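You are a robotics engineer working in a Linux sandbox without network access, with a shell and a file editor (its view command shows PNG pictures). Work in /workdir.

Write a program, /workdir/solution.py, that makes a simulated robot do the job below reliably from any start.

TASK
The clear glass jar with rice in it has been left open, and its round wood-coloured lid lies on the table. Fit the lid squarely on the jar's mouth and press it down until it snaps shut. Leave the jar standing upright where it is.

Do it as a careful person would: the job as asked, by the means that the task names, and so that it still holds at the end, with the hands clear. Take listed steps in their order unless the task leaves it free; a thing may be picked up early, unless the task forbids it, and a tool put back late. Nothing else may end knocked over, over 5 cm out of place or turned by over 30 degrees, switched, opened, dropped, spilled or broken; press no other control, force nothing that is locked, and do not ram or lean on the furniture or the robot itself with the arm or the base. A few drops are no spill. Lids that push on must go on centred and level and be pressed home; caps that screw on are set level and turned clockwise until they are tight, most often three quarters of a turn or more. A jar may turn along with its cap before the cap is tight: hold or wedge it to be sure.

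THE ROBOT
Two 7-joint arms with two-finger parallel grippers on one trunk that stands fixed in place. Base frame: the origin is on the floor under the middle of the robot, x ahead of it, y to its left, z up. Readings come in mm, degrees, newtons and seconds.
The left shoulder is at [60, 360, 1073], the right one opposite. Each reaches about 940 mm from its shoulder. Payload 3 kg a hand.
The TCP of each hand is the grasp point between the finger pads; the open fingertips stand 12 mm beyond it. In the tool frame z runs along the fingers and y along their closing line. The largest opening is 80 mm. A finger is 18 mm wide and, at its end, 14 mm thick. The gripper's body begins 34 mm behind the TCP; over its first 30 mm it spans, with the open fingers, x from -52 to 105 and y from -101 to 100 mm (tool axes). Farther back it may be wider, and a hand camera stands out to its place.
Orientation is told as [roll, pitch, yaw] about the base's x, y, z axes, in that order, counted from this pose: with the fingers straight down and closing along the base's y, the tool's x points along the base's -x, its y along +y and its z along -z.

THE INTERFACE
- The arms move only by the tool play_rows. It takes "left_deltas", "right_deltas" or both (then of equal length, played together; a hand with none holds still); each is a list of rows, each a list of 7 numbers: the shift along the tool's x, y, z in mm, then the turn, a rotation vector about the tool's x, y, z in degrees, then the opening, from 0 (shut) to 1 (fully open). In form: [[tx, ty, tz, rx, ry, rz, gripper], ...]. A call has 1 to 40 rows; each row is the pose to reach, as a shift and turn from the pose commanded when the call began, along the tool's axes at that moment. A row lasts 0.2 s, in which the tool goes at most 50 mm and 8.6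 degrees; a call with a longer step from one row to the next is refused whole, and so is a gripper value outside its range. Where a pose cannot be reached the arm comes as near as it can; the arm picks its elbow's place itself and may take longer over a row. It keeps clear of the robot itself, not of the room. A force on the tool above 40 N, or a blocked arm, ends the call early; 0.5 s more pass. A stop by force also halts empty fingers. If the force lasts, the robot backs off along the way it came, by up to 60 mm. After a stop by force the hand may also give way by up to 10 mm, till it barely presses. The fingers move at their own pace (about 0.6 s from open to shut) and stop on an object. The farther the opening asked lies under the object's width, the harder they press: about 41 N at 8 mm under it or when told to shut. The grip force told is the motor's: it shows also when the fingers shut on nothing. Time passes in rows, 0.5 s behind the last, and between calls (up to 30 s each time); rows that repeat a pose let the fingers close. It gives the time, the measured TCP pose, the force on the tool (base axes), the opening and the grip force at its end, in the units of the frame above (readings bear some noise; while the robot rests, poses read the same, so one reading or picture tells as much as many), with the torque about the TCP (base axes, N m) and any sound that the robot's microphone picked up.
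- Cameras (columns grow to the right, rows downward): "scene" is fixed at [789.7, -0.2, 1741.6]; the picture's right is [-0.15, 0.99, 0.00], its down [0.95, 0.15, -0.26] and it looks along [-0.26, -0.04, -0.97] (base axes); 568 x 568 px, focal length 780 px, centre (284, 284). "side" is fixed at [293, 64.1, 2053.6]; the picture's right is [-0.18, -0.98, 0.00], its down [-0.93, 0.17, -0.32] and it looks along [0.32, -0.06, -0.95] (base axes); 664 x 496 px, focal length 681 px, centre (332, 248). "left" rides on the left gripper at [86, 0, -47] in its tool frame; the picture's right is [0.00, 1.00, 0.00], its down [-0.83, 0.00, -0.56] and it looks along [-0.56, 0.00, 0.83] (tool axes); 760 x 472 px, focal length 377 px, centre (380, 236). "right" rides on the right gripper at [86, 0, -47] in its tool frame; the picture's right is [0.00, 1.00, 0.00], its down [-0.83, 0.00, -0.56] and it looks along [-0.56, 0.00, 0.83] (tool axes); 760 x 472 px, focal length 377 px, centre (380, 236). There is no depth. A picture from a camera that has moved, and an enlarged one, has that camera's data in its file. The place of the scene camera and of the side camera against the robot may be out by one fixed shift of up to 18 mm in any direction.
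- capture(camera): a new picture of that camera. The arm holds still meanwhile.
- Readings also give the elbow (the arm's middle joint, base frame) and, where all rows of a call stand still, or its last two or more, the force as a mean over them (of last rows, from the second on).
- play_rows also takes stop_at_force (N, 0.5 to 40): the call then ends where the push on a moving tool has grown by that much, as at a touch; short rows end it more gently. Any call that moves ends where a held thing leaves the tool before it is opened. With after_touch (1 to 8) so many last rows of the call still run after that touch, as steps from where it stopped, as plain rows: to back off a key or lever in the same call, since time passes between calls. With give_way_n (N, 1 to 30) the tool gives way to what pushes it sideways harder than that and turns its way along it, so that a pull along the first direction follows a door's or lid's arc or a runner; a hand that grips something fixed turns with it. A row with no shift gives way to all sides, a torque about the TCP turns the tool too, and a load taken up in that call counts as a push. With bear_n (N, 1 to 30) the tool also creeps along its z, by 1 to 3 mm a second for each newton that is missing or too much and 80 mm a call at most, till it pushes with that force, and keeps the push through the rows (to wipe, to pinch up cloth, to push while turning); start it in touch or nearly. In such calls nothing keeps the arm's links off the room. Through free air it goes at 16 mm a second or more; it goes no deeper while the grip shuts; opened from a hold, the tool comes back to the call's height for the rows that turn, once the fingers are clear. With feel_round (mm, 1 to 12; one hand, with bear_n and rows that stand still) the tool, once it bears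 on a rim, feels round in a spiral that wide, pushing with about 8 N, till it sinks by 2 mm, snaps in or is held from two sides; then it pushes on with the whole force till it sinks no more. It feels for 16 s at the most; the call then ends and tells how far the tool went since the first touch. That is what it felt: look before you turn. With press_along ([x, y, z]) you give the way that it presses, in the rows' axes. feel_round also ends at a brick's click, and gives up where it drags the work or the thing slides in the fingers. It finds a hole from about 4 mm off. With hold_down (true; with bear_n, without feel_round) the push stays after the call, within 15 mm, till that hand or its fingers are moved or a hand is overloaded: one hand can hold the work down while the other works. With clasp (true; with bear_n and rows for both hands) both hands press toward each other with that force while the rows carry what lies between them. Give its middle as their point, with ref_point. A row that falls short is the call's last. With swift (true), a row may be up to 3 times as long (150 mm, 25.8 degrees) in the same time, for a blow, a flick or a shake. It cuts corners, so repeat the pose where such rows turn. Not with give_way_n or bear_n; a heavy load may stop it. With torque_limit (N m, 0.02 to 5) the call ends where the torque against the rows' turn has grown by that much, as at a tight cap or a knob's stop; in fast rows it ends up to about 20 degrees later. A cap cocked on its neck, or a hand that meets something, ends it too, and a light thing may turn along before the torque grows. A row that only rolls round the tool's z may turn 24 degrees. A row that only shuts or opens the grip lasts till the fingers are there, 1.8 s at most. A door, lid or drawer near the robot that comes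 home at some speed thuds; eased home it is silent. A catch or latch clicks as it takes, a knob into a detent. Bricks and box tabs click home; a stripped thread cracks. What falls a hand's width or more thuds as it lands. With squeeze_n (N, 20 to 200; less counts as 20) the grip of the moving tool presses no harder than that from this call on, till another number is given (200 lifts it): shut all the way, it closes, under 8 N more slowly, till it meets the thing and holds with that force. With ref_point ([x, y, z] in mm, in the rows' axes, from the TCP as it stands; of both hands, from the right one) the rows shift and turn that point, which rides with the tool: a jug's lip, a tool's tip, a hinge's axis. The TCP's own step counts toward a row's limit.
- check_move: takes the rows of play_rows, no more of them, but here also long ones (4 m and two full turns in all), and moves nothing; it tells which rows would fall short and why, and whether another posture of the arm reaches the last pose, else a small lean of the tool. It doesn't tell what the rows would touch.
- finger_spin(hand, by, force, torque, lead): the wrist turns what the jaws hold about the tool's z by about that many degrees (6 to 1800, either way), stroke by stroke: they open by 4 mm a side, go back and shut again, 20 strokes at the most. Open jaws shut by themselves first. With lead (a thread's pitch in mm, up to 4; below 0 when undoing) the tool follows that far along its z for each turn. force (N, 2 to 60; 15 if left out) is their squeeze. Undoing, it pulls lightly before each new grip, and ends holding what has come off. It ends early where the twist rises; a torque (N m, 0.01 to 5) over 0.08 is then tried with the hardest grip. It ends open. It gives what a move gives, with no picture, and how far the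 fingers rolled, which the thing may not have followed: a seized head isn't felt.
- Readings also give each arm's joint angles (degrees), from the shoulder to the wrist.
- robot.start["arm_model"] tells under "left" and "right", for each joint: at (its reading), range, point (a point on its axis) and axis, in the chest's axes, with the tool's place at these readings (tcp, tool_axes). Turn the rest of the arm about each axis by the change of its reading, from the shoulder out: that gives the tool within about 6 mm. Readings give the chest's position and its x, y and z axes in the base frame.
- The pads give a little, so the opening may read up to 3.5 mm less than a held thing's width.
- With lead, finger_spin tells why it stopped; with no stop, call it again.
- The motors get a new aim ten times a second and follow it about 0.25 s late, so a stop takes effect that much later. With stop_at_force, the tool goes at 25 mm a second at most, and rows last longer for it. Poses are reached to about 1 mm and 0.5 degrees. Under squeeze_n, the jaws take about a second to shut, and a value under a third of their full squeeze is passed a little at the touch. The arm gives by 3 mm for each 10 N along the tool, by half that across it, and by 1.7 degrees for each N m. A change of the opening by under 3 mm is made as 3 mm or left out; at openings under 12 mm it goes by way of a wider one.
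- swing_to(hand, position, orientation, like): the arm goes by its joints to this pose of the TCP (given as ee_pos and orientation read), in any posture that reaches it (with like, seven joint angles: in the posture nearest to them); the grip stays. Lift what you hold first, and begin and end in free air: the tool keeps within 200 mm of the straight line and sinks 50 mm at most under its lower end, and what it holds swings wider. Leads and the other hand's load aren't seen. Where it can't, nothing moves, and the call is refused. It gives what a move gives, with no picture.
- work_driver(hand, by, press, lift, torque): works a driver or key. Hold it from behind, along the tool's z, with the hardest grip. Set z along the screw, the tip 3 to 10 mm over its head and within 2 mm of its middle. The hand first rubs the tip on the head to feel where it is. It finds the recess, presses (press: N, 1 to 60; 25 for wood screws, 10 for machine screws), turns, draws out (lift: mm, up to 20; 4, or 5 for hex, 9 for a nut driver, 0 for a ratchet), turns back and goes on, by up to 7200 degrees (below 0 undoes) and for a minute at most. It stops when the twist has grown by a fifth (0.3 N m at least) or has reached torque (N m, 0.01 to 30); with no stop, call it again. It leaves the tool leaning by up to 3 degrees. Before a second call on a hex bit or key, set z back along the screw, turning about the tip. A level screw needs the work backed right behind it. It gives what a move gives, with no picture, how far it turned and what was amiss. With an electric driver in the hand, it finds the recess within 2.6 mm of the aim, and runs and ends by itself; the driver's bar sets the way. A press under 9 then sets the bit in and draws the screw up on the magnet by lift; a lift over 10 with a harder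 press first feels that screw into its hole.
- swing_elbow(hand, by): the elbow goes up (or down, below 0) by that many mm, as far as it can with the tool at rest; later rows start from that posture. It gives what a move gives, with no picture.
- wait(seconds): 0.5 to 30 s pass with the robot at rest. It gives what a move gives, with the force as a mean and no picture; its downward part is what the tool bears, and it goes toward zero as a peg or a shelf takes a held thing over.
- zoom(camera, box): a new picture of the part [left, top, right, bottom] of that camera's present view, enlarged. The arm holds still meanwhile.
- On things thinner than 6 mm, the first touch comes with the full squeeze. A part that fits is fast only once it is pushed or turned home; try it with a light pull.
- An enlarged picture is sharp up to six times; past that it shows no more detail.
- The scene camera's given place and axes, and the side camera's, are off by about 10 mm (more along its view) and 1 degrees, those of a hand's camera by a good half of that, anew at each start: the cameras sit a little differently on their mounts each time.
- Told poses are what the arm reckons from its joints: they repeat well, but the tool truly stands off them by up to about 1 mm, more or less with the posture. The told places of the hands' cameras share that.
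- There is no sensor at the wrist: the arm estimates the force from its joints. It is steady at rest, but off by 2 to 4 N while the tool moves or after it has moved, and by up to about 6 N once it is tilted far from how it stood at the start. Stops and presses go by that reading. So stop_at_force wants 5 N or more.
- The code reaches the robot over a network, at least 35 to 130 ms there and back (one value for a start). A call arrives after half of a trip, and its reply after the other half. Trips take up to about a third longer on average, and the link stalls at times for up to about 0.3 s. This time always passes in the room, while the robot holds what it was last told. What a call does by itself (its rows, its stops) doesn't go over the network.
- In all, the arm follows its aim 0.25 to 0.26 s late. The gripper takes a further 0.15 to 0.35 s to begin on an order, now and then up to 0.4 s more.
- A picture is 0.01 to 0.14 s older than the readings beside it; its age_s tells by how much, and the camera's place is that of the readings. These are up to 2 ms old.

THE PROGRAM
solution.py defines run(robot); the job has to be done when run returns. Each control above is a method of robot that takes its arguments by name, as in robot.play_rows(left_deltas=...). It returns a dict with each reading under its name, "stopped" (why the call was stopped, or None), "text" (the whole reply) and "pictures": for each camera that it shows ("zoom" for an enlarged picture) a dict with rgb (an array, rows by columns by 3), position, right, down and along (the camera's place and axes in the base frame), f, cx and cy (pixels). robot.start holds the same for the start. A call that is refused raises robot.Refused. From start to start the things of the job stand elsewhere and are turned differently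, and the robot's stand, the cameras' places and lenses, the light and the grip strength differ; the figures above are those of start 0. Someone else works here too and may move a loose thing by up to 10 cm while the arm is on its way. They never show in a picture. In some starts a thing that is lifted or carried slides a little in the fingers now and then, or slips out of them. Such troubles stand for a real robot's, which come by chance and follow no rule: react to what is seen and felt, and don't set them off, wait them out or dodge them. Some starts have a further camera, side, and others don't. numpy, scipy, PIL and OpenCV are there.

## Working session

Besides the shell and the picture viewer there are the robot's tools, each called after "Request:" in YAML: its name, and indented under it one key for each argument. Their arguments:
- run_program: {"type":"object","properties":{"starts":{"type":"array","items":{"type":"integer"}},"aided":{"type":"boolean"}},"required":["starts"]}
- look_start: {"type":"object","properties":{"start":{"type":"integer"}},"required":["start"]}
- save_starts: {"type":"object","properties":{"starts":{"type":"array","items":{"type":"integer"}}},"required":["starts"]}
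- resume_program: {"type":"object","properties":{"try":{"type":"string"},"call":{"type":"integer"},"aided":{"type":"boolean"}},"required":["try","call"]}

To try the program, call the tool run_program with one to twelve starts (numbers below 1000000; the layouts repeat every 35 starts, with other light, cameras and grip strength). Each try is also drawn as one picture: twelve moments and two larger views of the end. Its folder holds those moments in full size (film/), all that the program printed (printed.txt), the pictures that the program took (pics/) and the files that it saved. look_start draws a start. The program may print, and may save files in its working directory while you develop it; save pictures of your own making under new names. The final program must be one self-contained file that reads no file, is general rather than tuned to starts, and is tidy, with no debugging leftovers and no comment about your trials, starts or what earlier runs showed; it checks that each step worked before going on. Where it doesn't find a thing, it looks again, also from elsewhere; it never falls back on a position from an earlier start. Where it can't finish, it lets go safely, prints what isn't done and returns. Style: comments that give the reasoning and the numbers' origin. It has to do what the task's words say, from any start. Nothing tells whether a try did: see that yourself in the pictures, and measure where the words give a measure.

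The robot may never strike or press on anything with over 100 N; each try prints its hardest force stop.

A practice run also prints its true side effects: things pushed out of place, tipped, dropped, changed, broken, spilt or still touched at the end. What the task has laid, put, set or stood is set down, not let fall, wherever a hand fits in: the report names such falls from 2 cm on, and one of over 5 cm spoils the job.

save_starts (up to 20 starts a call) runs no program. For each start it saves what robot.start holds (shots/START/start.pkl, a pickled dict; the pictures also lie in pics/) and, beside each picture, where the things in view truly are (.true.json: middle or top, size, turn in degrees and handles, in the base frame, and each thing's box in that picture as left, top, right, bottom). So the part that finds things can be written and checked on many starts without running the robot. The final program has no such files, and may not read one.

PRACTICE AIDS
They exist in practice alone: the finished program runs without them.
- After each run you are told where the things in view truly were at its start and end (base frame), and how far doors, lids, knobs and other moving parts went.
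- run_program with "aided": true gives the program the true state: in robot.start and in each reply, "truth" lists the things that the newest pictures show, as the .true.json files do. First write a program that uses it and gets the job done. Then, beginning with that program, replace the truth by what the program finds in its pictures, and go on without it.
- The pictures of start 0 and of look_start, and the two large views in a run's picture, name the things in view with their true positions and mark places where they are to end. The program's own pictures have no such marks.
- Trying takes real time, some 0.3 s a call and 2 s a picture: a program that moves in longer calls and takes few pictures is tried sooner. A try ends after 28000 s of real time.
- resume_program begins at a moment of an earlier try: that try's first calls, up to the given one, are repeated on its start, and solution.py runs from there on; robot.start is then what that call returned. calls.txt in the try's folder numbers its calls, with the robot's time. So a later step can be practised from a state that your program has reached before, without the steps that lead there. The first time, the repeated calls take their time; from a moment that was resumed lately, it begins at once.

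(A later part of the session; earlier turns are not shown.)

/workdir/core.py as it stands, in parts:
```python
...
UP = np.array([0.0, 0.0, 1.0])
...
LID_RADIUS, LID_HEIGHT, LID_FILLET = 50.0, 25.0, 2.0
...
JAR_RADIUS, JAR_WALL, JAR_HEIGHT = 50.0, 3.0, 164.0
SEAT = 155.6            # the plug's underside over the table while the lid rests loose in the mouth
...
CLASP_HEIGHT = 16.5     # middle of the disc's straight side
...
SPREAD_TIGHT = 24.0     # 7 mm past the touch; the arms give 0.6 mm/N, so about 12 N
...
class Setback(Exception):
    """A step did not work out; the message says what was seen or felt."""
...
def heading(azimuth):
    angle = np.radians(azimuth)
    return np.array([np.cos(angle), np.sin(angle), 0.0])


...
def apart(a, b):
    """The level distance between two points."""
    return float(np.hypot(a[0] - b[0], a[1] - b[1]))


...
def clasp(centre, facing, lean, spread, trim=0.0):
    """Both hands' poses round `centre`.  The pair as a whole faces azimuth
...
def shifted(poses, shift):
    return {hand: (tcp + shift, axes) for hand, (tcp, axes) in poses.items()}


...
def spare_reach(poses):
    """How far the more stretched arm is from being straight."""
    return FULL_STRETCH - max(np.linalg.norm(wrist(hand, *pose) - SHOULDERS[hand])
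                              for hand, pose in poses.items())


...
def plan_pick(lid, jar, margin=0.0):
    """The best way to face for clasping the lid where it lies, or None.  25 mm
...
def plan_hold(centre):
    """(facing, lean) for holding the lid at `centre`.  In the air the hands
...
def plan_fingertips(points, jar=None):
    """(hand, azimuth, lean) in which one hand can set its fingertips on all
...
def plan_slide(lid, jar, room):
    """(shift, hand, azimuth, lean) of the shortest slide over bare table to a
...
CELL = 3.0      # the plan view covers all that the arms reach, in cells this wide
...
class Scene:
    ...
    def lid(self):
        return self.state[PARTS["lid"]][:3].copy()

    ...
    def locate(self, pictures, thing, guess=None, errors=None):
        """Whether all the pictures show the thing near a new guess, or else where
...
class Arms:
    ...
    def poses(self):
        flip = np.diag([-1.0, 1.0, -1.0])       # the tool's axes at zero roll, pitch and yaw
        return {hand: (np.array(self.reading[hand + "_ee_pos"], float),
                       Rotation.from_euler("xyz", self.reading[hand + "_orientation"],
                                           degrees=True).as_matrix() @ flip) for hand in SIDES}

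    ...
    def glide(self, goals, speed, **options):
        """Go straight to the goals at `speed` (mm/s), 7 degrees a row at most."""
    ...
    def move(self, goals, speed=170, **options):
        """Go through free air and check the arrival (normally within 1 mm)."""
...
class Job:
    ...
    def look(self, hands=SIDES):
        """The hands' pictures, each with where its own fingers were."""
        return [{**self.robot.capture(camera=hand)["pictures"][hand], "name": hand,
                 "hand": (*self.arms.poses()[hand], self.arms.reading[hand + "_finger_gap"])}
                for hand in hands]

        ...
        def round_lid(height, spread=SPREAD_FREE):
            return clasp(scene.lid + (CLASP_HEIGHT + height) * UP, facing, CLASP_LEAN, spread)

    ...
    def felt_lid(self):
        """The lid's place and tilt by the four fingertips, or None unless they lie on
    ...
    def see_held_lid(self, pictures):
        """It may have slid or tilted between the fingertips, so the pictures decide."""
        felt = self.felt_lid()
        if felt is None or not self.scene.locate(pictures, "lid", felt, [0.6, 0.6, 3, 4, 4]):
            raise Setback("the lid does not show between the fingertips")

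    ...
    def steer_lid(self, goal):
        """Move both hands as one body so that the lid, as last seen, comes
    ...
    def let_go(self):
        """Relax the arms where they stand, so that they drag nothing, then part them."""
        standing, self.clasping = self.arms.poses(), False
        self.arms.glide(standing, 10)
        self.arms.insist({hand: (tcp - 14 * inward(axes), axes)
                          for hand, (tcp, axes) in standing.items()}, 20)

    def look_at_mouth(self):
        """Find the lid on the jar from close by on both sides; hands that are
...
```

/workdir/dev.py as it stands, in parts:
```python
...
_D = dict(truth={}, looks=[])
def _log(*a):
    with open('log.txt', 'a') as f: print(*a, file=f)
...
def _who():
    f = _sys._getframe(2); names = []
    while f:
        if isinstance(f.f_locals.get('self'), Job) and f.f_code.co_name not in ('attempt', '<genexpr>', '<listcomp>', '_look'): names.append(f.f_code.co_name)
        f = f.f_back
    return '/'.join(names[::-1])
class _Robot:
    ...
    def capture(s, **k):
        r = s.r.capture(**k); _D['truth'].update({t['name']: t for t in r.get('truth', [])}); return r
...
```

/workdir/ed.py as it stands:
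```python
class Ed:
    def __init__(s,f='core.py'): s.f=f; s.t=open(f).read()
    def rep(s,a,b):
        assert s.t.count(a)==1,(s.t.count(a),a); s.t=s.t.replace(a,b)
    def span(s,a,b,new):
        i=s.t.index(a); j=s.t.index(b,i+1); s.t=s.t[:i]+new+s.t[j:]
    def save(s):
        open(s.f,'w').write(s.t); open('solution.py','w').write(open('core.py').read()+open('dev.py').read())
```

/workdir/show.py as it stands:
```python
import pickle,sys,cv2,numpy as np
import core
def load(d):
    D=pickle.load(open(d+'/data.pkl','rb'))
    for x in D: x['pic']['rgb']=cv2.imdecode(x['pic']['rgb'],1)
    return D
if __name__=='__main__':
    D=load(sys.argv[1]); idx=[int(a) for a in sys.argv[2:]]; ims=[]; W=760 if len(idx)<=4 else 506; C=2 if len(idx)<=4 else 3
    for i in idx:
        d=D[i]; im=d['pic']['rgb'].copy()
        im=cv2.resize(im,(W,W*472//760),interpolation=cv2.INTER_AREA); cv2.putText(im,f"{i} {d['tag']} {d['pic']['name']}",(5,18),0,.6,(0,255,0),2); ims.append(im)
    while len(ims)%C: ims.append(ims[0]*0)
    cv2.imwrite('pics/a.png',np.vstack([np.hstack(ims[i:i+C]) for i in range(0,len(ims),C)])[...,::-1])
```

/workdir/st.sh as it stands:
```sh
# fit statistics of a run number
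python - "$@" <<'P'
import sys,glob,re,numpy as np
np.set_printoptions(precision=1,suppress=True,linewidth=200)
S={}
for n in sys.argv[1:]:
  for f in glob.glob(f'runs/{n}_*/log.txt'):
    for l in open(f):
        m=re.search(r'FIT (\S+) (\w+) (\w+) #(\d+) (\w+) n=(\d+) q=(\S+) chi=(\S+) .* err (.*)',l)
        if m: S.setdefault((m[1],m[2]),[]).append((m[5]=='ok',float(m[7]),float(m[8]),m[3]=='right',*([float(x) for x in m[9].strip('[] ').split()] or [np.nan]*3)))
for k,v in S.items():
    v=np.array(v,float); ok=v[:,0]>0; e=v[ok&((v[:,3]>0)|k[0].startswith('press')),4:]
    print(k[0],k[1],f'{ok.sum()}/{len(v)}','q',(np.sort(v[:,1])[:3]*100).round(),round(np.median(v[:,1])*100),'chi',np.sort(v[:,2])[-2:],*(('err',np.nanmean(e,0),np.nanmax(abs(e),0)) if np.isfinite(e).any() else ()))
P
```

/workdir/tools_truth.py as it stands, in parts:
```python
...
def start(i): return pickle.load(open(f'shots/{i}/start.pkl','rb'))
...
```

```bash
cd /workdir && cat > e1.py <<'E'
from ed import Ed
e = Ed()
e.rep('''        arms.move(round_lid(190, spread=100))
        arms.move(round_lid(190))
        pictures = self.look()
''', '''        arms.move(round_lid(190, spread=100))
        pictures = self.look()
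''')
e.rep('''        for height in (100, 35):
''', '''        arms.move(round_lid(190))
        for height in (100, 35):
''')
e.save()
E
python e1.py
cat >> dev.py <<'E'
_rice = rice_spot
def rice_spot(P, table):
    s = _rice(P, table); t = _D['truth'].get('glass storage jar')
    _log('      RICE', _who(), s, 'err', (s - t['centre'])[:2] if t and s is not None else '')
    return s
E
cat > hooks.py <<'E'

# ---- fault injection for practice only
import os as _os
_START = int(_os.getcwd().rsplit('start', 1)[-1]) if 'start' in _os.getcwd() else -1
_log('cwd', _os.getcwd())
_once = set()
def _first(k):
    if k in _once: return False
    _once.add(k); return True
def _after(name, fn):
    f0 = getattr(Job, name)
    def f(s, *a, **k):
        r = f0(s, *a, **k)
        if _first((name, fn)): _log('HOOK after', name); fn(s)
        return r
    setattr(Job, name, f)
def _before(name, fn):
    f0 = getattr(Job, name)
    def f(s, *a, **k):
        if _first((name, fn)): _log('HOOK before', name); fn(s)
        return f0(s, *a, **k)
    setattr(Job, name, f)
def _jar(dx, dy):
    def fn(s): s.scene.state[5:7] += [dx, dy]
    return fn
def _lid(dx, dy):
    def fn(s): s.scene.state[0:2] += [dx, dy]
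    return fn
def _askew(dx, dy):
    def fn(s):
        s.arms.glide(shifted(s.arms.aims, 12 * UP), 15); s.arms.glide(shifted(s.arms.aims, np.array([dx, dy, 0.])), 15)
        s.arms.glide(shifted(s.arms.aims, -3 * UP), 15)
    return fn
def _drop(s): s.let_go(); raise Setback('HOOK dropped')
def _fail(s): raise Setback('HOOK')
def _setup(robot):
    t = {x['name']: x['centre'] for x in robot.start['truth']}
    key = tuple(int(v) for v in t['glass storage jar'][:2])
    for h in _HOOKS.get(key, []): h[0](*h[1:])
_run1 = run
def run(robot):
    _setup(robot); _run1(robot)
E
cat > h.py <<'E'
_HOOKS = {
 (651,180): [(_after,'pick_up',_jar(0,-100)), (_before,'let_go',_askew(5,0))],     # 116
 (705,161): [(_after,'pick_up',_jar(90,30)), (_before,'let_go',_askew(0,5))],      # 119
 (654,173): [(_after,'survey',_lid(-30,-40)), (_after,'bring_to_jar',_fail)],    # 123
 (797,100): [(_after,'pick_up',_jar(-90,40)), (_before,'let_go',_askew(-7,-7))],   # 124
 (689,140): [(_after,'lift_to',_drop)],   # 111
}
E
cat core.py dev.py hooks.py h.py > solution.py; python -c "import solution"; rm -f log.txt
```

```text
(no output)
```

Request:
run_program:
  starts: [115,116,119,123,124,111]
  aided: true

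```text
start 115: the program ran to its end; ended at 98 s after 72 calls; force stops 0; side effects: none; picture: runs/019_start115/film.png
truly, at the start (base frame, mm): glass storage jar middle [795.0, 19.0, 882.0], turned 112.0 degrees; lid middle [750.0, -120.0, 813.0], turned -90.0 degrees
truly, at the end (base frame, mm): glass storage jar middle [795.0, 19.0, 882.0], turned 112.0 degrees; lid middle [795.0, 19.0, 968.0], turned -136.0 degrees
The lid has snapped shut on the jar.

start 116: the program ran to its end; ended at 120 s after 99 calls; force stops 0; side effects: none; picture: runs/019_start116/film.png
truly, at the start (base frame, mm): glass storage jar middle [651.0, 180.0, 882.0], turned 123.0 degrees; lid middle [700.0, -70.0, 813.0], turned -90.0 degrees
truly, at the end (base frame, mm): glass storage jar middle [652.0, 180.0, 882.0], turned 122.0 degrees; lid middle [651.0, 180.0, 968.0], turned -125.0 degrees
The jar does not show where it was; looking for it.
The lid lies askew on the jar; taking it up again.
The lid has snapped shut on the jar.

start 119: the program ran to its end; ended at 133 s after 100 calls; force stops 0; side effects: none; picture: runs/019_start119/film.png
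truly, at the start (base frame, mm): glass storage jar middle [705.0, 161.0, 882.0], turned -84.0 degrees; lid middle [700.0, -170.0, 813.0], turned -90.0 degrees; egg middle [899.0, 407.0, 834.0], turned -167.0 degrees
truly, at the end (base frame, mm): glass storage jar middle [705.0, 161.0, 882.0], turned -84.0 degrees; lid middle [705.0, 161.0, 968.0], turned -103.0 degrees
The jar does not show where it was; looking for it.
The lid lies askew on the jar; taking it up again.
The lid has snapped shut on the jar.

start 123: the program ran to its end; ended at 157 s after 103 calls; force stops 0; side effects: none; picture: runs/019_start123/film.png
truly, at the start (base frame, mm): glass storage jar middle [654.0, 173.0, 882.0], turned 20.0 degrees; lid middle [700.0, -120.0, 813.0], turned -90.0 degrees
truly, at the end (base frame, mm): glass storage jar middle [654.0, 173.0, 882.0], turned 20.0 degrees; lid middle [654.0, 173.0, 968.0], turned -120.0 degrees
Setback: the lid does not show where it was.
Setback: HOOK.
The lid has snapped shut on the jar.

start 124: the program ran to its end; ended at 122 s after 98 calls; force stops 0; side effects: none; picture: runs/019_start124/film.png
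truly, at the start (base frame, mm): glass storage jar middle [797.0, 100.0, 882.0], turned 59.0 degrees; lid middle [750.0, -120.0, 813.0], turned -90.0 degrees
truly, at the end (base frame, mm): glass storage jar middle [798.0, 98.0, 882.0], turned 55.0 degrees; lid middle [797.0, 97.0, 968.0], turned -132.0 degrees
The jar does not show where it was; looking for it.
The lid lies askew on the jar; taking it up again.
The lid has snapped shut on the jar.

start 111: the program ran to its end; ended at 121 s after 93 calls; force stops 0; side effects: none; picture: runs/019_start111/film.png
truly, at the start (base frame, mm): glass storage jar middle [689.0, 140.0, 882.0], turned 19.0 degrees; lid middle [700.0, -120.0, 813.0], turned -90.0 degrees
truly, at the end (base frame, mm): glass storage jar middle [689.0, 140.0, 882.0], turned 19.0 degrees; lid middle [690.0, 140.0, 968.0], turned -101.0 degrees
The grip slipped and was renewed; the lid sits 0 mm lower in it.
Setback: HOOK dropped.
The lid has snapped shut on the jar.
```

```bash
cd /workdir && grep -H RICE runs/019_*/log.txt | sed 's/runs.019_start//; s/.log.txt: *RICE//' | cut -c1-120; bash st.sh 019; sed -n '/HOOK before/,/see_held_lid/p' runs/019_start124/log.txt | cut -c1-200; grep -B1 -A6 "left the tool" runs/019_start111/log.txt | head -9 | cut -c1-220
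```

```text
111 survey/find_jar [682.3 141.6   0. ] err [-6.7  1.6]
111 pick_up [696. 132.   0.] err [ 7. -8.]
111 survey/find_jar [678.6 142.3   0. ] err [-10.4   2.3]
111 pick_up [687. 132.   0.] err [-2. -8.]
115 survey/find_jar [790.7  22.2   0. ] err [-4.3  3.2]
115 survey/find_jar [786.   22.3   0. ] err [-9.   3.3]
115 pick_up [798.   6.   0.] err [  3. -13.]
116 survey/find_jar [645.7 178.7   0. ] err [-5.3 -1.3]
116 pick_up [660. 156.   0.] err [  9. -24.]
116 put_on_jar/seek_jar/find_jar [651. 174.   0.] err [ 0. -6.]
119 survey/find_jar [696.5 161.3   0. ] err [-8.5  0.3]
119 pick_up [705. 159.   0.] err [ 0. -2.]
119 put_on_jar/seek_jar/find_jar [708. 153.   0.] err [ 3. -8.]
123 survey/find_jar [654.  165.4   0. ] err [ 0.  -7.6]
123 survey/find_jar [654.  164.4   0. ] err [ 0.  -8.6]
123 pick_up [657. 171.   0.] err [ 3. -2.]
123 survey/find_jar [656. 169.   0.] err [ 2. -4.]
123 pick_up [657. 171.   0.] err [ 3. -2.]
124 survey/find_jar [789. 109.   0.] err [-8.  9.]
124 pick_up [804.  87.   0.] err [  7. -13.]
124 put_on_jar/seek_jar/find_jar [792.  93.   0.] err [-5. -7.]
survey/find_lid lid 10/10 q [77. 81. 81.] 88 chi [1.5 1.5] err [ 0.5  1.1 -0.5] [5.1 5.1 4.4]
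pick_up/check_lid lid 32/34 q [ 1.  1. 77.] 90 chi [2.6 2.9] err [ 0.8  0.3 -1. ] [2.5 1.4 5. ]
pick_up/see_held_lid lid 8/8 q [89. 90. 91.] 92 chi [1.4 1.4] err [-0.1 -0.4  0.5] [0.4 1.3 1. ]
put_on_jar/bring_to_jar/see_held_lid lid 13/13 q [89. 89. 89.] 91 chi [2.1 2.7] err [-0.3 -0.3  0.5] [1.  1.  1.5]
put_on_jar/bring_to_jar jar 10/12 q [ 4. 14. 72.] 89 chi [2.1 2.7] err [-0.2 -0.7  0.6] [0.9 2.2 1.1]
put_on_jar/set_in/see_held_lid lid 27/27 q [88. 88. 88.] 91 chi [1.7 1.8] err [-0.1 -0.2  0.4] [1.1 1.2 1.5]
put_on_jar/set_in jar 27/27 q [91. 91. 91.] 94 chi [1.3 1.4] err [-0.1 -0.4  0.6] [0.7 0.9 1.1]
lies_square/look_at_mouth lid 9/9 q [89. 89. 90.] 92 chi [3.4 4.8] err [ 0.3 -0.1  0.6] [0.8 1.1 1.4]
press/check_lid lid 6/6 q [80. 82. 84.] 84 chi [0.8 1.1] err [ 0.4 -0.   0.8] [0.8 0.8 1.6]
press lid 6/6 q [82. 83. 88.] 89 chi [0.6 0.6] err [0.5 0.1 1. ] [1.2 0.8 1.9]
take_off_jar/look_at_mouth lid 3/3 q [90. 93. 93.] 93 chi [2.7 4. ] err [ 0.  -0.6  0.5] [0.9 1.1 1.3]
take_off_jar/see_held_lid lid 3/3 q [91. 93. 94.] 93 chi [0.6 2.5] err [-0.3 -0.1  0.6] [1.  1.1 1.1]
put_on_jar/bring_to_jar/lift_to/carry/catch/see_held_lid lid 1/1 q [90.] 90 chi [0.9] err [-0.3  0.   1. ] [0.3 0.  1. ]
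slide_if_needed/check_lid lid 1/1 q [88.] 88 chi [0.8] err [-0.5 -0.1 -2.3] [0.5 0.1 2.3]
HOOK before let_go
 66.1 put_on_jar/set_in l [795.6 144.4 987.1] e[2.2 6.1 0.8] F[ 3.6  7.7 -0.5] g77.0 r [782.5  57.2 986.9] e[ 1.1 -5.5 -0.2] F[-2.9 -8.1 -1.4] g77.0 
 67.4 put_on_jar/set_in l [788.8 137.7 987.1] e[2.4 6.4 0.8] F[ 3.3  9.6 -0.5] g77.0 r [775.8  50.7 987.1] e[ 1.4 -5.   0. ] F[-2.4 -9.7 -1.8] g77.0 
 68.3 put_on_jar/set_in l [788.6 137.6 984. ] e[2.2 6.3 0.7] F[2.9 8.8 0. ] g77.0 r [775.1  50.5 984.4] e[ 0.7 -5.2  0.3] F[-1.4 -9.1 -1.3] g77.0 
 69.9 put_on_jar/set_in/let_go l [789.  138.6 984.3] e[0. 0. 0.] F[ 2.3  1.8 -0.1] g76.1 r [775.2  49.3 984.3] e[0. 0. 0.] F[-0.7 -2.8 -2.2] g76.1 {'stopped in row 4 (left hand)': 'the held thing left
 71.3 put_on_jar/set_in/let_go l [788.5 151.3 984.1] e[ 0.3 -0.3  0.1] F[ 1.5 -1.6  0.3] g74.9 r [770.6  37.7 984.5] e[0.1 0.4 0.1] F[ 0.1  0.9 -1.7] g74.9 
 72.4 lies_square/look_at_mouth l [794.9 185.  985.8] e[-0.8  0.3  0.7] F[ 0.9 -1.   0.4] g74.9 r [770.   19.5 984.9] e[ 0.5 -0.1 -0.2] F[-0.6  0.1 -1.3] g74.9 
      LOOK lies_square/look_at_mouth gla[797,100,882]t0 lid[793,95,973]t15 felt None table 800.9
      FIT lies_square/look_at_mouth lid right #24 ok n=2 q=0.92 chi=4.8 [790.4  93.7 961.5 -10.8  10.8] err [-0.3  1.1  0.6]
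 73.9 take_off_jar/look_at_mouth l [793.6 179.2 987. ] e[ 0.3  1.3 -0.7] F[ 1.3 -0.7 -0.6] g74.9 r [758.8  15.5 987.8] e[-0.  -0.1  0.1] F[-0.6  0.2 -0.2] g74.9 
      LOOK take_off_jar/look_at_mouth gla[797,100,882]t0 lid[793,95,973]t15 felt None table 800.9
      FIT take_off_jar/look_at_mouth lid right #26 ok n=2 q=0.93 chi=4.0 [789.9  92.7 961.6 -10.7  10.6] err [-0.8 -0.   0.6]
 75.7 take_off_jar l [795.  170.4 967.6] e[-0.1  0.9 -0.3] F[ 1.6 -0.8  0.6] g74.9 r [767.4  29.8 999.9] e[-0.2  0.4  0.1] F[-2.3 -0.6  0.2] g74.9 
 78.9 take_off_jar/grip l [797.7 142.7 975.8] e[3.3 8.6 1.1] F[ 7.  11.7  0.3] g76.6 r [780.9  56.4 994.1] e[ 0.6 -5.6  2.9] F[-10.1 -13.8   4.6] g77.0 
 79.6 take_off_jar/grip l [797.7 142.5 976.4] e[3.3 8.4 0.7] F[ 6.8 11.6 -0.2] g76.6 r [780.9  56.4 994. ] e[ 0.6 -5.6  3.8] F[ -9.8 -13.1   4.2] g77.0 
 82.0 take_off_jar l [797.4 141.6 998.7] e[ 3.   7.5 -2. ] F[ 7.2  9.6 -3.2] g76.8 r [ 781.5   57.6 1015.8] e[ 1.2 -4.4  0.6] F[-7.2 -9.2  1. ] g77.3 
      LOOK take_off_jar gla[798,98,882]t0 lid[795,95,994]t17 felt [793.3  93.9 985.6  -9.2  10.2] table 800.9
      FIT take_off_jar/see_held_lid lid right #28 ok n=2 q=0.93 chi=2.5 [793.   93.1 982.6 -12.2  11.5] err [0.4 0.7 0.6]
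      FIT pick_up/see_held_lid lid right #10 ok n=2 q=0.91 chi=1.4 [ 705.  -121.3  801.1   -0.6   -0.2] err [-0.1 -0.2  0.6]
 32.1 put_on_jar/bring_to_jar/lift_to/carry l [679.2 -84.2 885.4] e[0. 0. 0.] F[-1.1  2.2 -0.1] g73.4 r [ 715.4 -165.2  889.5] e[0. 0. 0.] F[ 1.4 -1.5  0.3] g75.9 {'stopped in row 10 (right hand)': 'the held thing left t
 32.9 put_on_jar/bring_to_jar/lift_to/carry/catch/grip l [682.1 -86.6 886.8] e[-0.8  3.9 -0.6] F[-8.  12.3 -0.9] g76.1 r [ 716.4 -165.8  888.4] e[ 3.7 -7.2  1. ] F[  8.8 -11.3  -0.8] g76.6 
 33.6 put_on_jar/bring_to_jar/lift_to/carry/catch/grip l [682.  -86.8 887.1] e[-0.9  3.7 -1.1] F[-8.7 12.3 -0.1] g76.1 r [ 716.2 -165.9  888. ] e[ 3.5 -7.3  1.4] F[  9.5 -11.7  -0.5] g76.6 
      LOOK put_on_jar/bring_to_jar/lift_to/carry/catch gla[689,140,882]t0 lid[707,-123,876]t1 felt [ 706.8 -123.5  864.9   -0.7   -0.5] table 800.8
      FIT put_on_jar/bring_to_jar/lift_to/carry/catch/see_held_lid lid right #12 ok n=2 q=0.90 chi=0.9 [ 706.8 -123.4  864.5   -1.7   -0.7] err [-0.3 -0.   1. ]
 38.3 put_on_jar/bring_to_jar/lift_to/carry l [ 680.1  -85.7 1026.5] e[-1.1  3.6  0.4] F[-8.6 11.2 -0.7] g76.4 r [ 714.6 -164.9 1025.7] e[ 3.1 -7.6  0.4] F[  9.  -11.9  -0.3] g76.8 
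HOOK after lift_to
 40.6 put_on_jar/bring_to_jar/let_go l [ 679.4  -85.3 1027.6] e[0. 0. 0.] F[ 0.5 -0.1  0. ] g75.4 r [ 714.8 -166.2 1025. ] e[0. 0. 0.] F[ 0.9  0.1 -1.1] g75.9 {'stopped in row 5 (left hand)': 'the held thing left the too
```

```bash
cd /workdir && for d in runs/013_* runs/014_* runs/018_*; do echo -n "${d#runs/} "; grep -m1 "FIT survey" $d/log.txt | sed 's/.*chi=[0-9.]* //' | cut -c1-22; done | paste - - - -
```

```text
013_start100 [ 754.  -118.8  796.5 	013_start101 [809.2 -73.5 796.1   0	013_start102 [ 753.4 -174.6  795.6 	013_start103 [ 759.5 -171.7  795.9 
013_start104 [ 698.5 -120.5  799.9 	013_start105 [ 755.4 -172.2  797.7 	013_start106 [ 703.9 -166.9  798.8 	013_start107 [ 809.  -123.   795.1 
013_start108 [ 750.5 -121.2  798.3 	013_start109 [ 809.5 -124.8  794.  	013_start110 [707.6 -73.3 797.8   0	013_start9 [ 756.7 -175.3  791.3 
014_start107 [ 806.1 -124.7  797.1 	014_start109 [ 800.5 -124.4  801.4 	014_start110 [704.3 -70.4 801.2   0	014_start111 [ 696.7 -116.2  803.8 
014_start112 [ 701.1 -166.6  799.4 	014_start113 [ 802.5 -114.   797.6 	014_start114 [ 759.9 -167.3  797.1 	014_start9 [ 748.9 -170.8  798.1 
018_start115 [ 751.3 -119.4  797.2 	018_start116 [697.7 -67.5 801.1  -0	018_start117 [ 805.4 -174.1  798.9 	018_start118 [ 704.3 -166.1  795.1 
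018_start119 [ 704.6 -173.   799.1 	018_start120 [754.7 -70.9 800.8   0	018_start121 [ 750.5 -168.   798.8 	018_start122 [745.6 -68.6 801.4  -0
018_start123 [ 703.2 -120.6  798.3 	018_start124 [ 751.9 -116.7  796.4 	018_start125 [ 699.4 -169.6  800.3 	018_start126 [ 805.8 -119.   798.5 
```

```bash
cd /workdir && cat > e1.py <<'E'
from ed import Ed
e = Ed()
e.rep('''            self.snapped |= "snap" in str(self.reading.get("heard"))
''', '''            self.listen(self.reading)
''')
e.rep('''    def lost_touch(self):''', '''    def listen(self, reply):
        self.snapped |= "snap" in str(reply.get("heard"))

    def picture(self, hand):
        """A picture by the hand's camera, with where its own fingers were."""
        reply = self.robot.capture(camera=hand)
        self.listen(reply)
        return {**reply["pictures"][hand], "name": hand,
                "hand": (*self.poses()[hand], self.reading[hand + "_finger_gap"])}

    def lost_touch(self):''')
e.span('''        """The hands' pictures, each with where its own fingers were."""''', '''
    def find_jar''', '''        return [self.arms.picture(hand) for hand in hands]
''')
e.rep('''        pictures = self.look()
        self.see_held_lid(pictures)
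        if not scene.locate(pictures, "jar", scene.lid[:2], [2, 2]):
            return False
        self.let_go()
''', '''        # A lid that has snapped in already must not be lifted again: the jar would come along.
        if not self.arms.snapped:
            pictures = self.look()
            self.see_held_lid(pictures)
            if not scene.locate(pictures, "jar", scene.lid[:2], [2, 2]):
                return False
        self.let_go()
''')
e.rep('''            elif self.steer_lid(scene.jar + SEAT * UP):''', '''            elif self.steer_lid(scene.jar + SEAT * UP) or self.arms.snapped:''')
e.rep('''        4 mm high and 5 degrees off level."""
        self.look_at_mouth()
        scene = self.scene
        return scene.lid[2] < scene.table + SEAT + 2.5 and np.linalg.norm(scene.lid_tilt) < 2.5
''', '''        4 mm high and 5 degrees off level, and it could not have snapped."""
        self.look_at_mouth()
        scene = self.scene
        return self.arms.snapped or (scene.lid[2] < scene.table + SEAT + 2.5
                                     and np.linalg.norm(scene.lid_tilt) < 2.5)
''')
e.rep('''        if self.felt_lid() is not None and self.taken_from is not None:
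''', '''        if self.felt_lid() is not None and self.taken_from is not None and not self.arms.snapped:
''')
e.save()
E
python e1.py; ls shots/0 shots/0/pics; cat > t10.py <<'E'
import glob,json,time,sys
from multiprocessing import Pool
from core import *
def lay(s):
    T={}
    for f in glob.glob(f'shots/{s}/pics/*.true.json'):
        d=json.load(open(f)); d=d if isinstance(d,list) else d.get('things',d)
        for t in d: T[t['name']]=t
    return np.r_[T['lid']['centre'][:2],800.],np.r_[T['glass storage jar']['centre'][:2],800.]
def one(a):
    s,k=a; rng=np.random.default_rng(s*100+k); lid,jar=lay(s); x0=lid[0]
    room=lambda p:min(p[0]-(x0-150),x0+100-p[0],p[1]+500,450-p[1])
    while True:
        d=rng.uniform(40,100)*heading(rng.uniform(0,360)); L,J=(lid+d,jar) if k%2 else (lid,jar+d)
        if room(L)>50 and room(J)>50 and apart(L,J)>110: break
    t=time.time()
    ok=plan_pick(L,J,3) is not None
    how='pick' if ok and room(L)>68 else 'slide' if plan_slide(L,J,room) else 'tight' if ok else 'FAIL'
    c=J+(SEAT+CLASP_HEIGHT)*UP; r=spare_reach(clasp(c,*plan_hold(c),SPREAD_TIGHT))
    return how,s,L[:2].round(),J[:2].round(),round(apart(L,J)),round(r),plan_fingertips([J+181*UP]) is not None,round(time.time()-t,1)
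if __name__=='__main__':
    R=Pool(4).map(one,[(s,k) for s in range(35) for k in range(6)])
    from collections import Counter
    print(Counter(r[0] for r in R),max(r[-1] for r in R))
    for r in R:
        if r[0]=='FAIL' or r[5]<15 or not r[6]: print(r)
E
nproc; time python t10.py
```

```text
shots/0:
pics
start.pkl

shots/0/pics:
000_left.json
000_left.png
000_left.true.json
000_right.json
000_right.png
000_right.true.json
000_scene.json
000_scene.png
000_scene.true.json
000_side.json
000_side.png
000_side.true.json
2
Still running in the background as job /tmp/bash_jobs.1000/3c79cc318b58 (pid 4315).
```

```bash
cd /workdir && kill -- -$(cat /tmp/bash_jobs.1000/3c79cc318b58/pid); cat > t11.py <<'E'
from t10 import *
for s in range(35):
    l,j=lay(s); print(s,l[:2].round(),j[:2].round(),round(apart(l,j)),end=' | ')
t=time.time(); plan_pick(l,j); print(time.time()-t)
t=time.time(); plan_hold(j+200*UP); print(time.time()-t)
t=time.time(); plan_fingertips([l,l+20],j); print(time.time()-t)
E
timeout 100 python t11.py
```

```text
Traceback (most recent call last):
  File "/workdir/t11.py", line 3, in <module>
    l,j=lay(s); print(s,l[:2].round(),j[:2].round(),round(apart(l,j)),end=' | ')
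        ~~~^^^
  File "/workdir/t10.py", line 9, in lay
    return np.r_[T['lid']['centre'][:2],800.],np.r_[T['glass storage jar']['centre'][:2],800.]
                 ~^^^^^^^
KeyError: 'lid'
```

```bash
cd /workdir && cat > t11.py <<'E'
from t10 import *
for s in range(35):
    try: l,j=lay(s); print(s,l[:2].astype(int),j[:2].astype(int),round(apart(l,j)),end=' | ')
    except KeyError: print(s,'?',end=' | ')
t=time.time(); plan_pick(l,j); print(time.time()-t)
t=time.time(); plan_hold(j+200*UP); print(time.time()-t)
t=time.time(); plan_fingertips([l,l+20],j); print(time.time()-t)
E
timeout 100 python t11.py; head -c 600 shots/1/pics/000_scene.true.json; grep -c listen core.py
```

```text
0 ? | 1 [ 700 -170] [617 156] 336 | 2 [ 800 -120] [731 198] 325 | 3 [ 750 -120] [650  51] 198 | 4 [ 800 -120] [841 161] 284 | 5 [700 -70] [604 103] 198 | 6 [ 700 -120] [689 140] 260 | 7 [ 700 -170] [708  62] 232 | 8 [ 800 -120] [705  51] 196 | 9 [ 750 -170] [687   0] 181 | 10 ? | 11 [700 -70] [651 180] 255 | 12 [ 800 -170] [769  10] 183 | 13 [ 700 -170] [625  58] 240 | 14 [ 700 -170] [705 161] 331 | 15 [750 -70] [766 146] 217 | 16 [ 750 -170] [801  33] 209 | 17 [750 -70] [782 149] 221 | 18 [ 700 -120] [654 173] 297 | 19 [ 750 -120] [797 100] 225 | 20 [ 700 -170] [735 -13] 161 | 21 [ 800 -120] [734 213] 339 | 22 [ 750 -120] [647 111] 253 | 23 [750 -70] [694 214] 289 | 24 [ 750 -120] [758  50] 170 | 25 [ 700 -170] [648  72] 248 | 26 [ 750 -120] [784  59] 182 | 27 [700 -70] [689 164] 234 | 28 [ 700 -120] [713  41] 162 | 29 [ 700 -120] [728 149] 270 | 30 [ 750 -120] [663  96] 233 | 31 ? | 32 [ 750 -170] [806  30] 208 | 33 [ 750 -170] [795 128] 301 | 34 [ 700 -120] [738  37] 162 | 0.005742549896240234
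0.014541864395141602
0.020340442657470703
{"time_s": 0.0, "things": [{"name": "glass storage jar", "centre": [617.0, 156.0, 882.0], "size": [100.0, 100.0, 164.0], "yaw": 94.0, "tilt": 0, "foot_top_z": [800.0, 964.0], "box": [296, 102, 387, 223]}, {"name": "lid", "centre": [700.0, -170.0, 813.0], "size": [100.0, 100.0, 25.0], "yaw": -90.0, "tilt": 0, "foot_top_z": [800.0, 825.0], "box": [412, 380, 495, 463]}]}3
```

```bash
cd /workdir && sed -i 's/Pool(4).map(one,\[(s,k) for s in range(35) for k in range(6)\])/[one((s,k)) for s in range(35) if s not in (0,10,31) for k in range(8)]/' t10.py && time OMP_NUM_THREADS=1 timeout 500 python t10.py
```

```text
real	8m20.006s
user	8m19.562s
sys	0m0.048s
```

```bash
cd /workdir && sed -i 's/if room(L)>50 and room(J)>50 and/if room(L if k%2 else J)>50 and/' t10.py && time OMP_NUM_THREADS=1 timeout 400 python t10.py
```

```text
Counter({'slide': 134, 'pick': 110, 'FAIL': 12}) 0.3
('slide', 2, array([ 800., -120.]), array([804., 256.]), 376, 6, True, 0.0)
('FAIL', 3, array([ 750., -120.]), array([692., -23.]), 113, 146, True, 0.2)
('FAIL', 8, array([786., -77.]), array([705.,  51.]), 152, 123, True, 0.3)
('FAIL', 8, array([ 727., -124.]), array([705.,  51.]), 176, 123, True, 0.2)
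('FAIL', 8, array([833., -96.]), array([705.,  51.]), 195, 123, True, 0.2)
('FAIL', 9, array([ 750., -170.]), array([731., -28.]), 143, 108, True, 0.2)
('FAIL', 9, array([ 766., -238.]), array([687.,   0.]), 251, 159, True, 0.3)
('FAIL', 12, array([ 821., -107.]), array([769.,  10.]), 128, 79, True, 0.2)
('FAIL', 12, array([ 765., -196.]), array([769.,  10.]), 206, 79, True, 0.3)
('FAIL', 12, array([ 803., -212.]), array([769.,  10.]), 225, 79, True, 0.3)
('FAIL', 12, array([ 800., -170.]), array([807., -24.]), 147, 59, True, 0.2)
('FAIL', 12, array([ 752., -154.]), array([769.,  10.]), 164, 79, True, 0.2)
('slide', 21, array([ 800., -120.]), array([793., 266.]), 386, 8, True, 0.0)
('FAIL', 32, array([ 750., -170.]), array([737., -32.]), 138, 101, True, 0.2)
real	0m21.811s
user	0m21.689s
sys	0m0.060s
```

```bash
cd /workdir && cat > e1.py <<'E'
from ed import Ed
e = Ed()
e.span('def plan_slide(', '''

# ---------------------------------------------------------------- finding things roughly''', '''def plan_slide(lid, jar, room, demands):
    """(shift, hand, azimuth, lean) of the shortest slide over bare table to a place
    where the lid can be clasped; or None.  The demands on that place, the strictest
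    first, are pairs of a margin for plan_pick and a border of bare table."""
    for (margin, border), distance in itertools.product(demands, range(20, 300, 10)):
        for end in sorted((lid + distance * heading(a) for a in range(0, 360, 10)), key=room)[::-1]:
            if room(end) < LID_RADIUS + border:
                break
            way = np.linspace(lid, end, 10)[1:]
            if (min(map(room, way)) < min(room(lid), LID_RADIUS) - CELL
                    or min(apart(p, jar) for p in way) < min(apart(lid, jar), 2 * JAR_RADIUS + 20)
                    or plan_pick(end, jar, margin) is None):
                continue
            how = plan_fingertips([lid + LID_HEIGHT * UP, end + LID_HEIGHT * UP], jar)
            if how:
                return (end - lid, *how)
    return None
''')
e.rep('import cv2\n', 'import itertools\n\nimport cv2\n')
e.rep('''        plan = plan_slide(lid, jar, room)
''', '''        # A slide ends some 5 mm off, so aim for more than is needed; in need, take any place.
        demands = [(12, 30), (7, 23)] + ([] if within_reach else [(10, 10), (6, 0)])
        plan = plan_slide(lid, jar, room, demands)
''')
e.save()
E
python e1.py; cat > t10.py <<'E'
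import glob,json,time,sys
from core import *
def lay(s):
    T={}
    for f in glob.glob(f'shots/{s}/pics/*.true.json'):
        for t in json.load(open(f))['things']: T[t['name']]=t
    return np.r_[T['lid']['centre'][:2],800.],np.r_[T['glass storage jar']['centre'][:2],800.]
def one(s,k,moved):
    rng=np.random.default_rng(s*100+k); lid,jar=lay(s); x0=lid[0]+rng.normal(0,4)
    room=lambda p:min(p[0]-(x0-150),x0+100-p[0],p[1]+500,450-p[1])
    L,J=lid+np.r_[rng.normal(0,4,2),0],jar+np.r_[rng.normal(0,8,2),0]
    while moved:
        d=rng.uniform(40,100)*heading(rng.uniform(0,360)); L,J=(lid+d,jar) if k%2 else (lid,jar+d)
        if room(L if k%2 else J)>50 and apart(L,J)>110: break
    t=time.time()
    ok=plan_pick(L,J,3) is not None
    how='pick' if ok and room(L)>68 else next((f'slide{i}' for i,d in enumerate([(12, 30), (7, 23)] + ([] if ok else [(10, 10), (6, 0)])) if plan_slide(L,J,room,[d])),'tight' if ok else 'FAIL')
    return how,s,L[:2].round(),J[:2].round(),round(apart(L,J)),plan_fingertips([L+25*UP],J),round(time.time()-t,1)
if __name__=='__main__':
  for moved in (0,1):
    R=[one(s,k,moved) for s in range(35) if s not in (0,10,31) for k in range(10)]
    from collections import Counter
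    print(Counter(r[0] for r in R),max(r[-1] for r in R),Counter(r[1] for r in R if r[0] in('slide1','slide2','slide3')))
    for r in R:
        if r[0]=='FAIL': print(r)
E
time OMP_NUM_THREADS=1 timeout 550 python t10.py
```

```text
Counter({'slide0': 168, 'pick': 140, 'slide1': 12}) 1.6 Counter({8: 6, 12: 6})
Counter({'slide0': 197, 'pick': 118, 'slide1': 4, 'slide2': 1}) 1.6 Counter({12: 3, 9: 2})
real	2m24.065s
user	2m23.990s
sys	0m0.052s
```

```bash
cd /workdir && cat > h.py <<'E'
_HOOKS = {
 (651,180): [(_before,'press',_fail)],     # 116
 (841,161): [(_before,'press',_fail)],     # 109
 (604,103): [(_before,'press',_fail)],     # 110
 (735,-13): [(_after,'press',_fail)],      # 125
 (797,100): [(_after,'bring_to_jar',_drop)],   # 124
}
E
cat core.py dev.py hooks.py h.py > solution.py
```

```text
(no output)
```

Request:
run_program:
  starts: [116,109,110,125,124]
  aided: true

```text
start 116: the program ran to its end; ended at 84 s after 67 calls; force stops 0; side effects: none; picture: runs/020_start116/film.png
truly, at the start (base frame, mm): glass storage jar middle [651.0, 180.0, 882.0], turned 123.0 degrees; lid middle [700.0, -70.0, 813.0], turned -90.0 degrees
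truly, at the end (base frame, mm): glass storage jar middle [651.0, 180.0, 882.0], turned 123.0 degrees; lid middle [651.0, 180.0, 967.0], turned -126.0 degrees
Setback: HOOK.
The lid has snapped shut on the jar.

start 109: the program ran to its end; ended at 116 s after 82 calls; force stops 0; side effects: none; picture: runs/020_start109/film.png
truly, at the start (base frame, mm): glass storage jar middle [841.0, 161.0, 882.0], turned -68.0 degrees; lid middle [800.0, -120.0, 813.0], turned -90.0 degrees
truly, at the end (base frame, mm): glass storage jar middle [841.0, 161.0, 882.0], turned -68.0 degrees; lid middle [841.0, 161.0, 968.0], turned -123.0 degrees
Setback: HOOK.
The lid has snapped shut on the jar.

start 110: the program ran to its end; ended at 137 s after 88 calls; force stops 0; side effects: none; picture: runs/020_start110/film.png
truly, at the start (base frame, mm): glass storage jar middle [604.0, 103.0, 882.0], turned -114.0 degrees; lid middle [700.0, -70.0, 813.0], turned -90.0 degrees
truly, at the end (base frame, mm): glass storage jar middle [604.0, 103.0, 882.0], turned -114.0 degrees; lid middle [604.0, 103.0, 968.0], turned -134.0 degrees
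truly, parts that move: left soft finger tip turns from 0 (shut) to 40 (open) degrees: -0 at the start, -0 to -0 on the way, -0 at the end; left soft finger upper link turns from 0 (shut) to 40 (open) degrees: -0.1 at the start, -0.1 to -0.1 on the way, -0.1 at the end; left soft finger lower link turns from 0 (shut) to 40 (open) degrees: -0.1 at the start, -0.1 to -0.1 on the way, -0.1 at the end; left soft finger root turns from 0 (shut) to 40 (open) degrees: -0.2 at the start, -0.2 to -0.2 on the way, -0.2 at the end
Setback: HOOK.
The lid has snapped shut on the jar.

start 125: the program ran to its end; ended at 131 s after 93 calls; force stops 0; side effects: none; picture: runs/020_start125/film.png
truly, at the start (base frame, mm): glass storage jar middle [735.0, -13.0, 882.0], turned 77.0 degrees; lid middle [700.0, -170.0, 813.0], turned -90.0 degrees
truly, at the end (base frame, mm): glass storage jar middle [735.0, -13.0, 882.0], turned 77.0 degrees; lid middle [735.0, -13.0, 968.0], turned -131.0 degrees
truly, parts that move: left soft finger tip turns from 0 (shut) to 40 (open) degrees: -0 at the start, -0 to -0 on the way, -0 at the end; left soft finger upper link turns from 0 (shut) to 40 (open) degrees: -0.1 at the start, -0.1 to -0.1 on the way, -0.1 at the end
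Setback: HOOK.
The lid has snapped shut on the jar.

start 124: the program ran to its end; ended at 166 s after 111 calls; force stops 0; side effects: none; picture: runs/020_start124/film.png
truly, at the start (base frame, mm): glass storage jar middle [797.0, 100.0, 882.0], turned 59.0 degrees; lid middle [750.0, -120.0, 813.0], turned -90.0 degrees
truly, at the end (base frame, mm): glass storage jar middle [797.0, 100.0, 882.0], turned 59.0 degrees; lid middle [679.0, 182.0, 813.0], turned -171.0 degrees
Setback: HOOK dropped.
Setback: the lid does not show where it was.
Setback: the lid does not show where it was.
Setback: the lid does not show where it was.
Setback: the lid does not show where it was.
Setback: the lid does not show where it was.
Setback: the lid does not show where it was.
Setback: the lid does not show where it was.
Setback: the lid does not show where it was.
Setback: the lid does not show where it was.
Setback: the lid does not show where it was.
Setback: the lid does not show where it was.
Not done: the jar is not shut.
```

```bash
cd /workdir && sed -n '/HOOK/,$p' runs/020_start124/log.txt | head -24 | cut -c1-180; for s in 116 109 110 125; do sed -n '/HOOK/,/look_at_mouth/p' runs/020_start$s/log.txt | grep "FIT\|RICE" | cut -c1-150; done; python show.py runs/020_start124 14 15 16
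```

```text
HOOK after bring_to_jar
 40.3 put_on_jar/let_go l [ 726.5  163.5 1026.7] e[1.1 1.2 0.5] F[1.1 2.4 0.1] g76.8 r [ 726.3   77.3 1022.3] e[ 0.8 -0.2 -1.3] F[-0.5 -3.6 -0.7] g76.8 
 41.2 put_on_jar/let_go l [ 725.   170.9 1026.7] e[0. 0. 0.] F[ 1.9 -1.   0.4] g74.9 r [ 724.1   69.9 1022.6] e[0. 0. 0.] F[-0.4  1.4 -0.6] g74.9 {'heard': 'thud', 'stopped in row 
 42.1 put_on_jar/let_go l [ 722.7  176.6 1026.5] e[-0.2  0.5  0.3] F[ 1.8 -1.1  1.3] g74.9 r [ 722.7   63.8 1023.6] e[-0.3  0.1  0. ] F[-1.9  1.5 -0.7] g74.9 
 43.3 withdraw l [ 722.8  176.5 1080.5] e[-0.1  0.4 -0. ] F[ 2.8 -0.4  0.4] g74.9 r [ 722.9   63.6 1080.2] e[-0.1 -0.1 -0.3] F[-1.8  0.3 -1. ] g74.9 
 46.8 survey/go_to_lookout l [ 520.5  170.1 1130.7] e[0.5 0.1 0.7] F[ 0.9  0.  -0.5] g74.9 r [ 520.2 -169.6 1129.9] e[ 0.2  0.4 -0.1] F[-2.7  0.4 -0.2] g74.9 
      LOOK survey gla[797,100,882]t0 lid[679,182,813]t180 felt None table 800.5
      RICE survey/find_jar [794.4 100.8   0. ] err [-2.6  0.8]
      FIT survey/find_lid lid right #14 ok n=2 q=0.72 chi=1.6 [679.1 180.4 795.7   0.4  -0.1] err [ 0.  -1.7 -4.8]
 51.8 pick_up l [ 723.1  284.6 1008.9] e[-0.4 -0.5  0.8] F[ 2.  -0.5 -0.1] g74.9 r [ 601.4   97.2 1008.9] e[-0.1  0.1  0.8] F[ 0.1 -0.8 -0.2] g74.9 
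      LOOK pick_up gla[797,100,882]t0 lid[679,182,813]t180 felt None table 800.5
      FIT pick_up/check_lid lid right #16 NO n=2 q=0.54 chi=2.6 [679.5 182.3 794.1   0.7  -0.3] err [ 0.5  0.2 -6.4]
      FIT pick_up/check_lid lid right #16 NO n=2 q=0.54 chi=2.4 [678.9 182.5 794.5   0.3  -0.2] err [-0.2  0.4 -6. ]
 54.5 withdraw l [ 724.1  285.9 1080.9] e[0.6 0.8 0.4] F[ 1.8 -1.1 -0.2] g74.9 r [ 601.4   96.6 1079.9] e[-0.1 -0.5 -0.6] F[-0.1 -0.5 -2.1] g74.9 
 58.2 survey/go_to_lookout l [ 519.6  170.2 1129.9] e[-0.4  0.2 -0.1] F[ 1.1  0.  -1.8] g74.9 r [ 520.8 -170.4 1129.5] e[ 0.8 -0.4 -0.5] F[-1.2 -0.9 -2.2] g74.9 
      LOOK survey gla[797,100,882]t0 lid[679,182,813]t180 felt None table 800.5
      RICE survey/find_jar [790.5 106.9   0. ] err [-6.5  6.9]
      FIT survey/find_lid lid right #18 ok n=2 q=0.78 chi=2.0 [672.3 182.9 795.9   0.4  -0.1] err [-6.7  0.8 -4.6]
 62.5 pick_up l [ 716.8  287.2 1008.6] e[ 0.  -0.5  0.3] F[ 2.2 -1.1  0. ] g74.9 r [ 594.7   99.3 1008.4] e[ 0.  -0.4  0.1] F[-1.4  0.3  0.4] g74.9 
      LOOK pick_up gla[797,100,882]t0 lid[679,182,813]t180 felt None table 800.5
      FIT pick_up/check_lid lid right #20 NO n=2 q=0.57 chi=2.9 [679.3 181.5 790.9   0.7  -0.3] err [ 0.3 -0.7 -9.6]
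      FIT pick_up/check_lid lid right #20 NO n=2 q=0.56 chi=3.1 [677.1 184.1 794.5   0.2  -0.2] err [-1.9  2.  -6. ]
 64.4 withdraw l [ 717.   287.9 1080.3] e[ 0.2  0.2 -0.2] F[1.7 0.4 0.6] g74.9 r [ 595.   100.2 1080.3] e[ 0.3  0.5 -0.2] F[ 0.3 -0.9 -2.7] g74.9 
 68.3 survey/go_to_lookout l [ 520.1  170.2 1129.8] e[ 0.1  0.2 -0.2] F[ 1.7 -0.8  0.5] g74.9 r [ 519.9 -170.5 1129.8] e[-0.1 -0.5 -0.2] F[ 0.   0.3 -1.6] g74.9 
      RICE survey/find_jar [651.  176.1   0. ] err [ 0.  -3.9]
      FIT survey/find_lid lid right #22 ok n=2 q=0.91 chi=1.2 [651.8 179.6 953.6  -0.1   0.4] err [ 0.9 -0.4 -1.9]
      RICE survey/find_jar [836.7 163.7   0. ] err [-4.3  2.7]
      FIT survey/find_lid lid right #25 NO n=1 q=0.40 chi=1.0 [844.7 159.8 955.2  -0.    0.3] err [ 3.8 -1.1 -0.3]
      FIT survey/find_lid lid right #27 ok n=2 q=0.87 chi=2.1 [843.3 161.  954.5   0.    0.1] err [ 2.3 -0.  -1. ]
      RICE survey/find_jar [600.   98.7   0. ] err [-4.  -4.3]
      FIT survey/find_lid lid right #28 ok n=2 q=0.84 chi=2.7 [602.2 104.3 956.9   0.2   0.5] err [-1.7  1.3  1.4]
      RICE survey/find_jar [726.  -13.5   0. ] err [-9.  -0.5]
      FIT survey/find_lid lid right #27 NO n=2 q=0.36 chi=1.1 [736.3 -13.3 954.4   0.9   0.8] err [ 1.5 -0.5 -1.1]
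      FIT survey/find_lid lid right #27 NO n=1 q=0.36 chi=0.5 [735.5 -14.  955.7  -0.1   1. ] err [ 0.7 -1.   0.2]
      FIT survey/find_lid lid right #28 ok n=1 q=0.82 chi=1.0 [737.2 -11.9 953.4   1.    0.5] err [ 2.3  0.9 -2.1]
```

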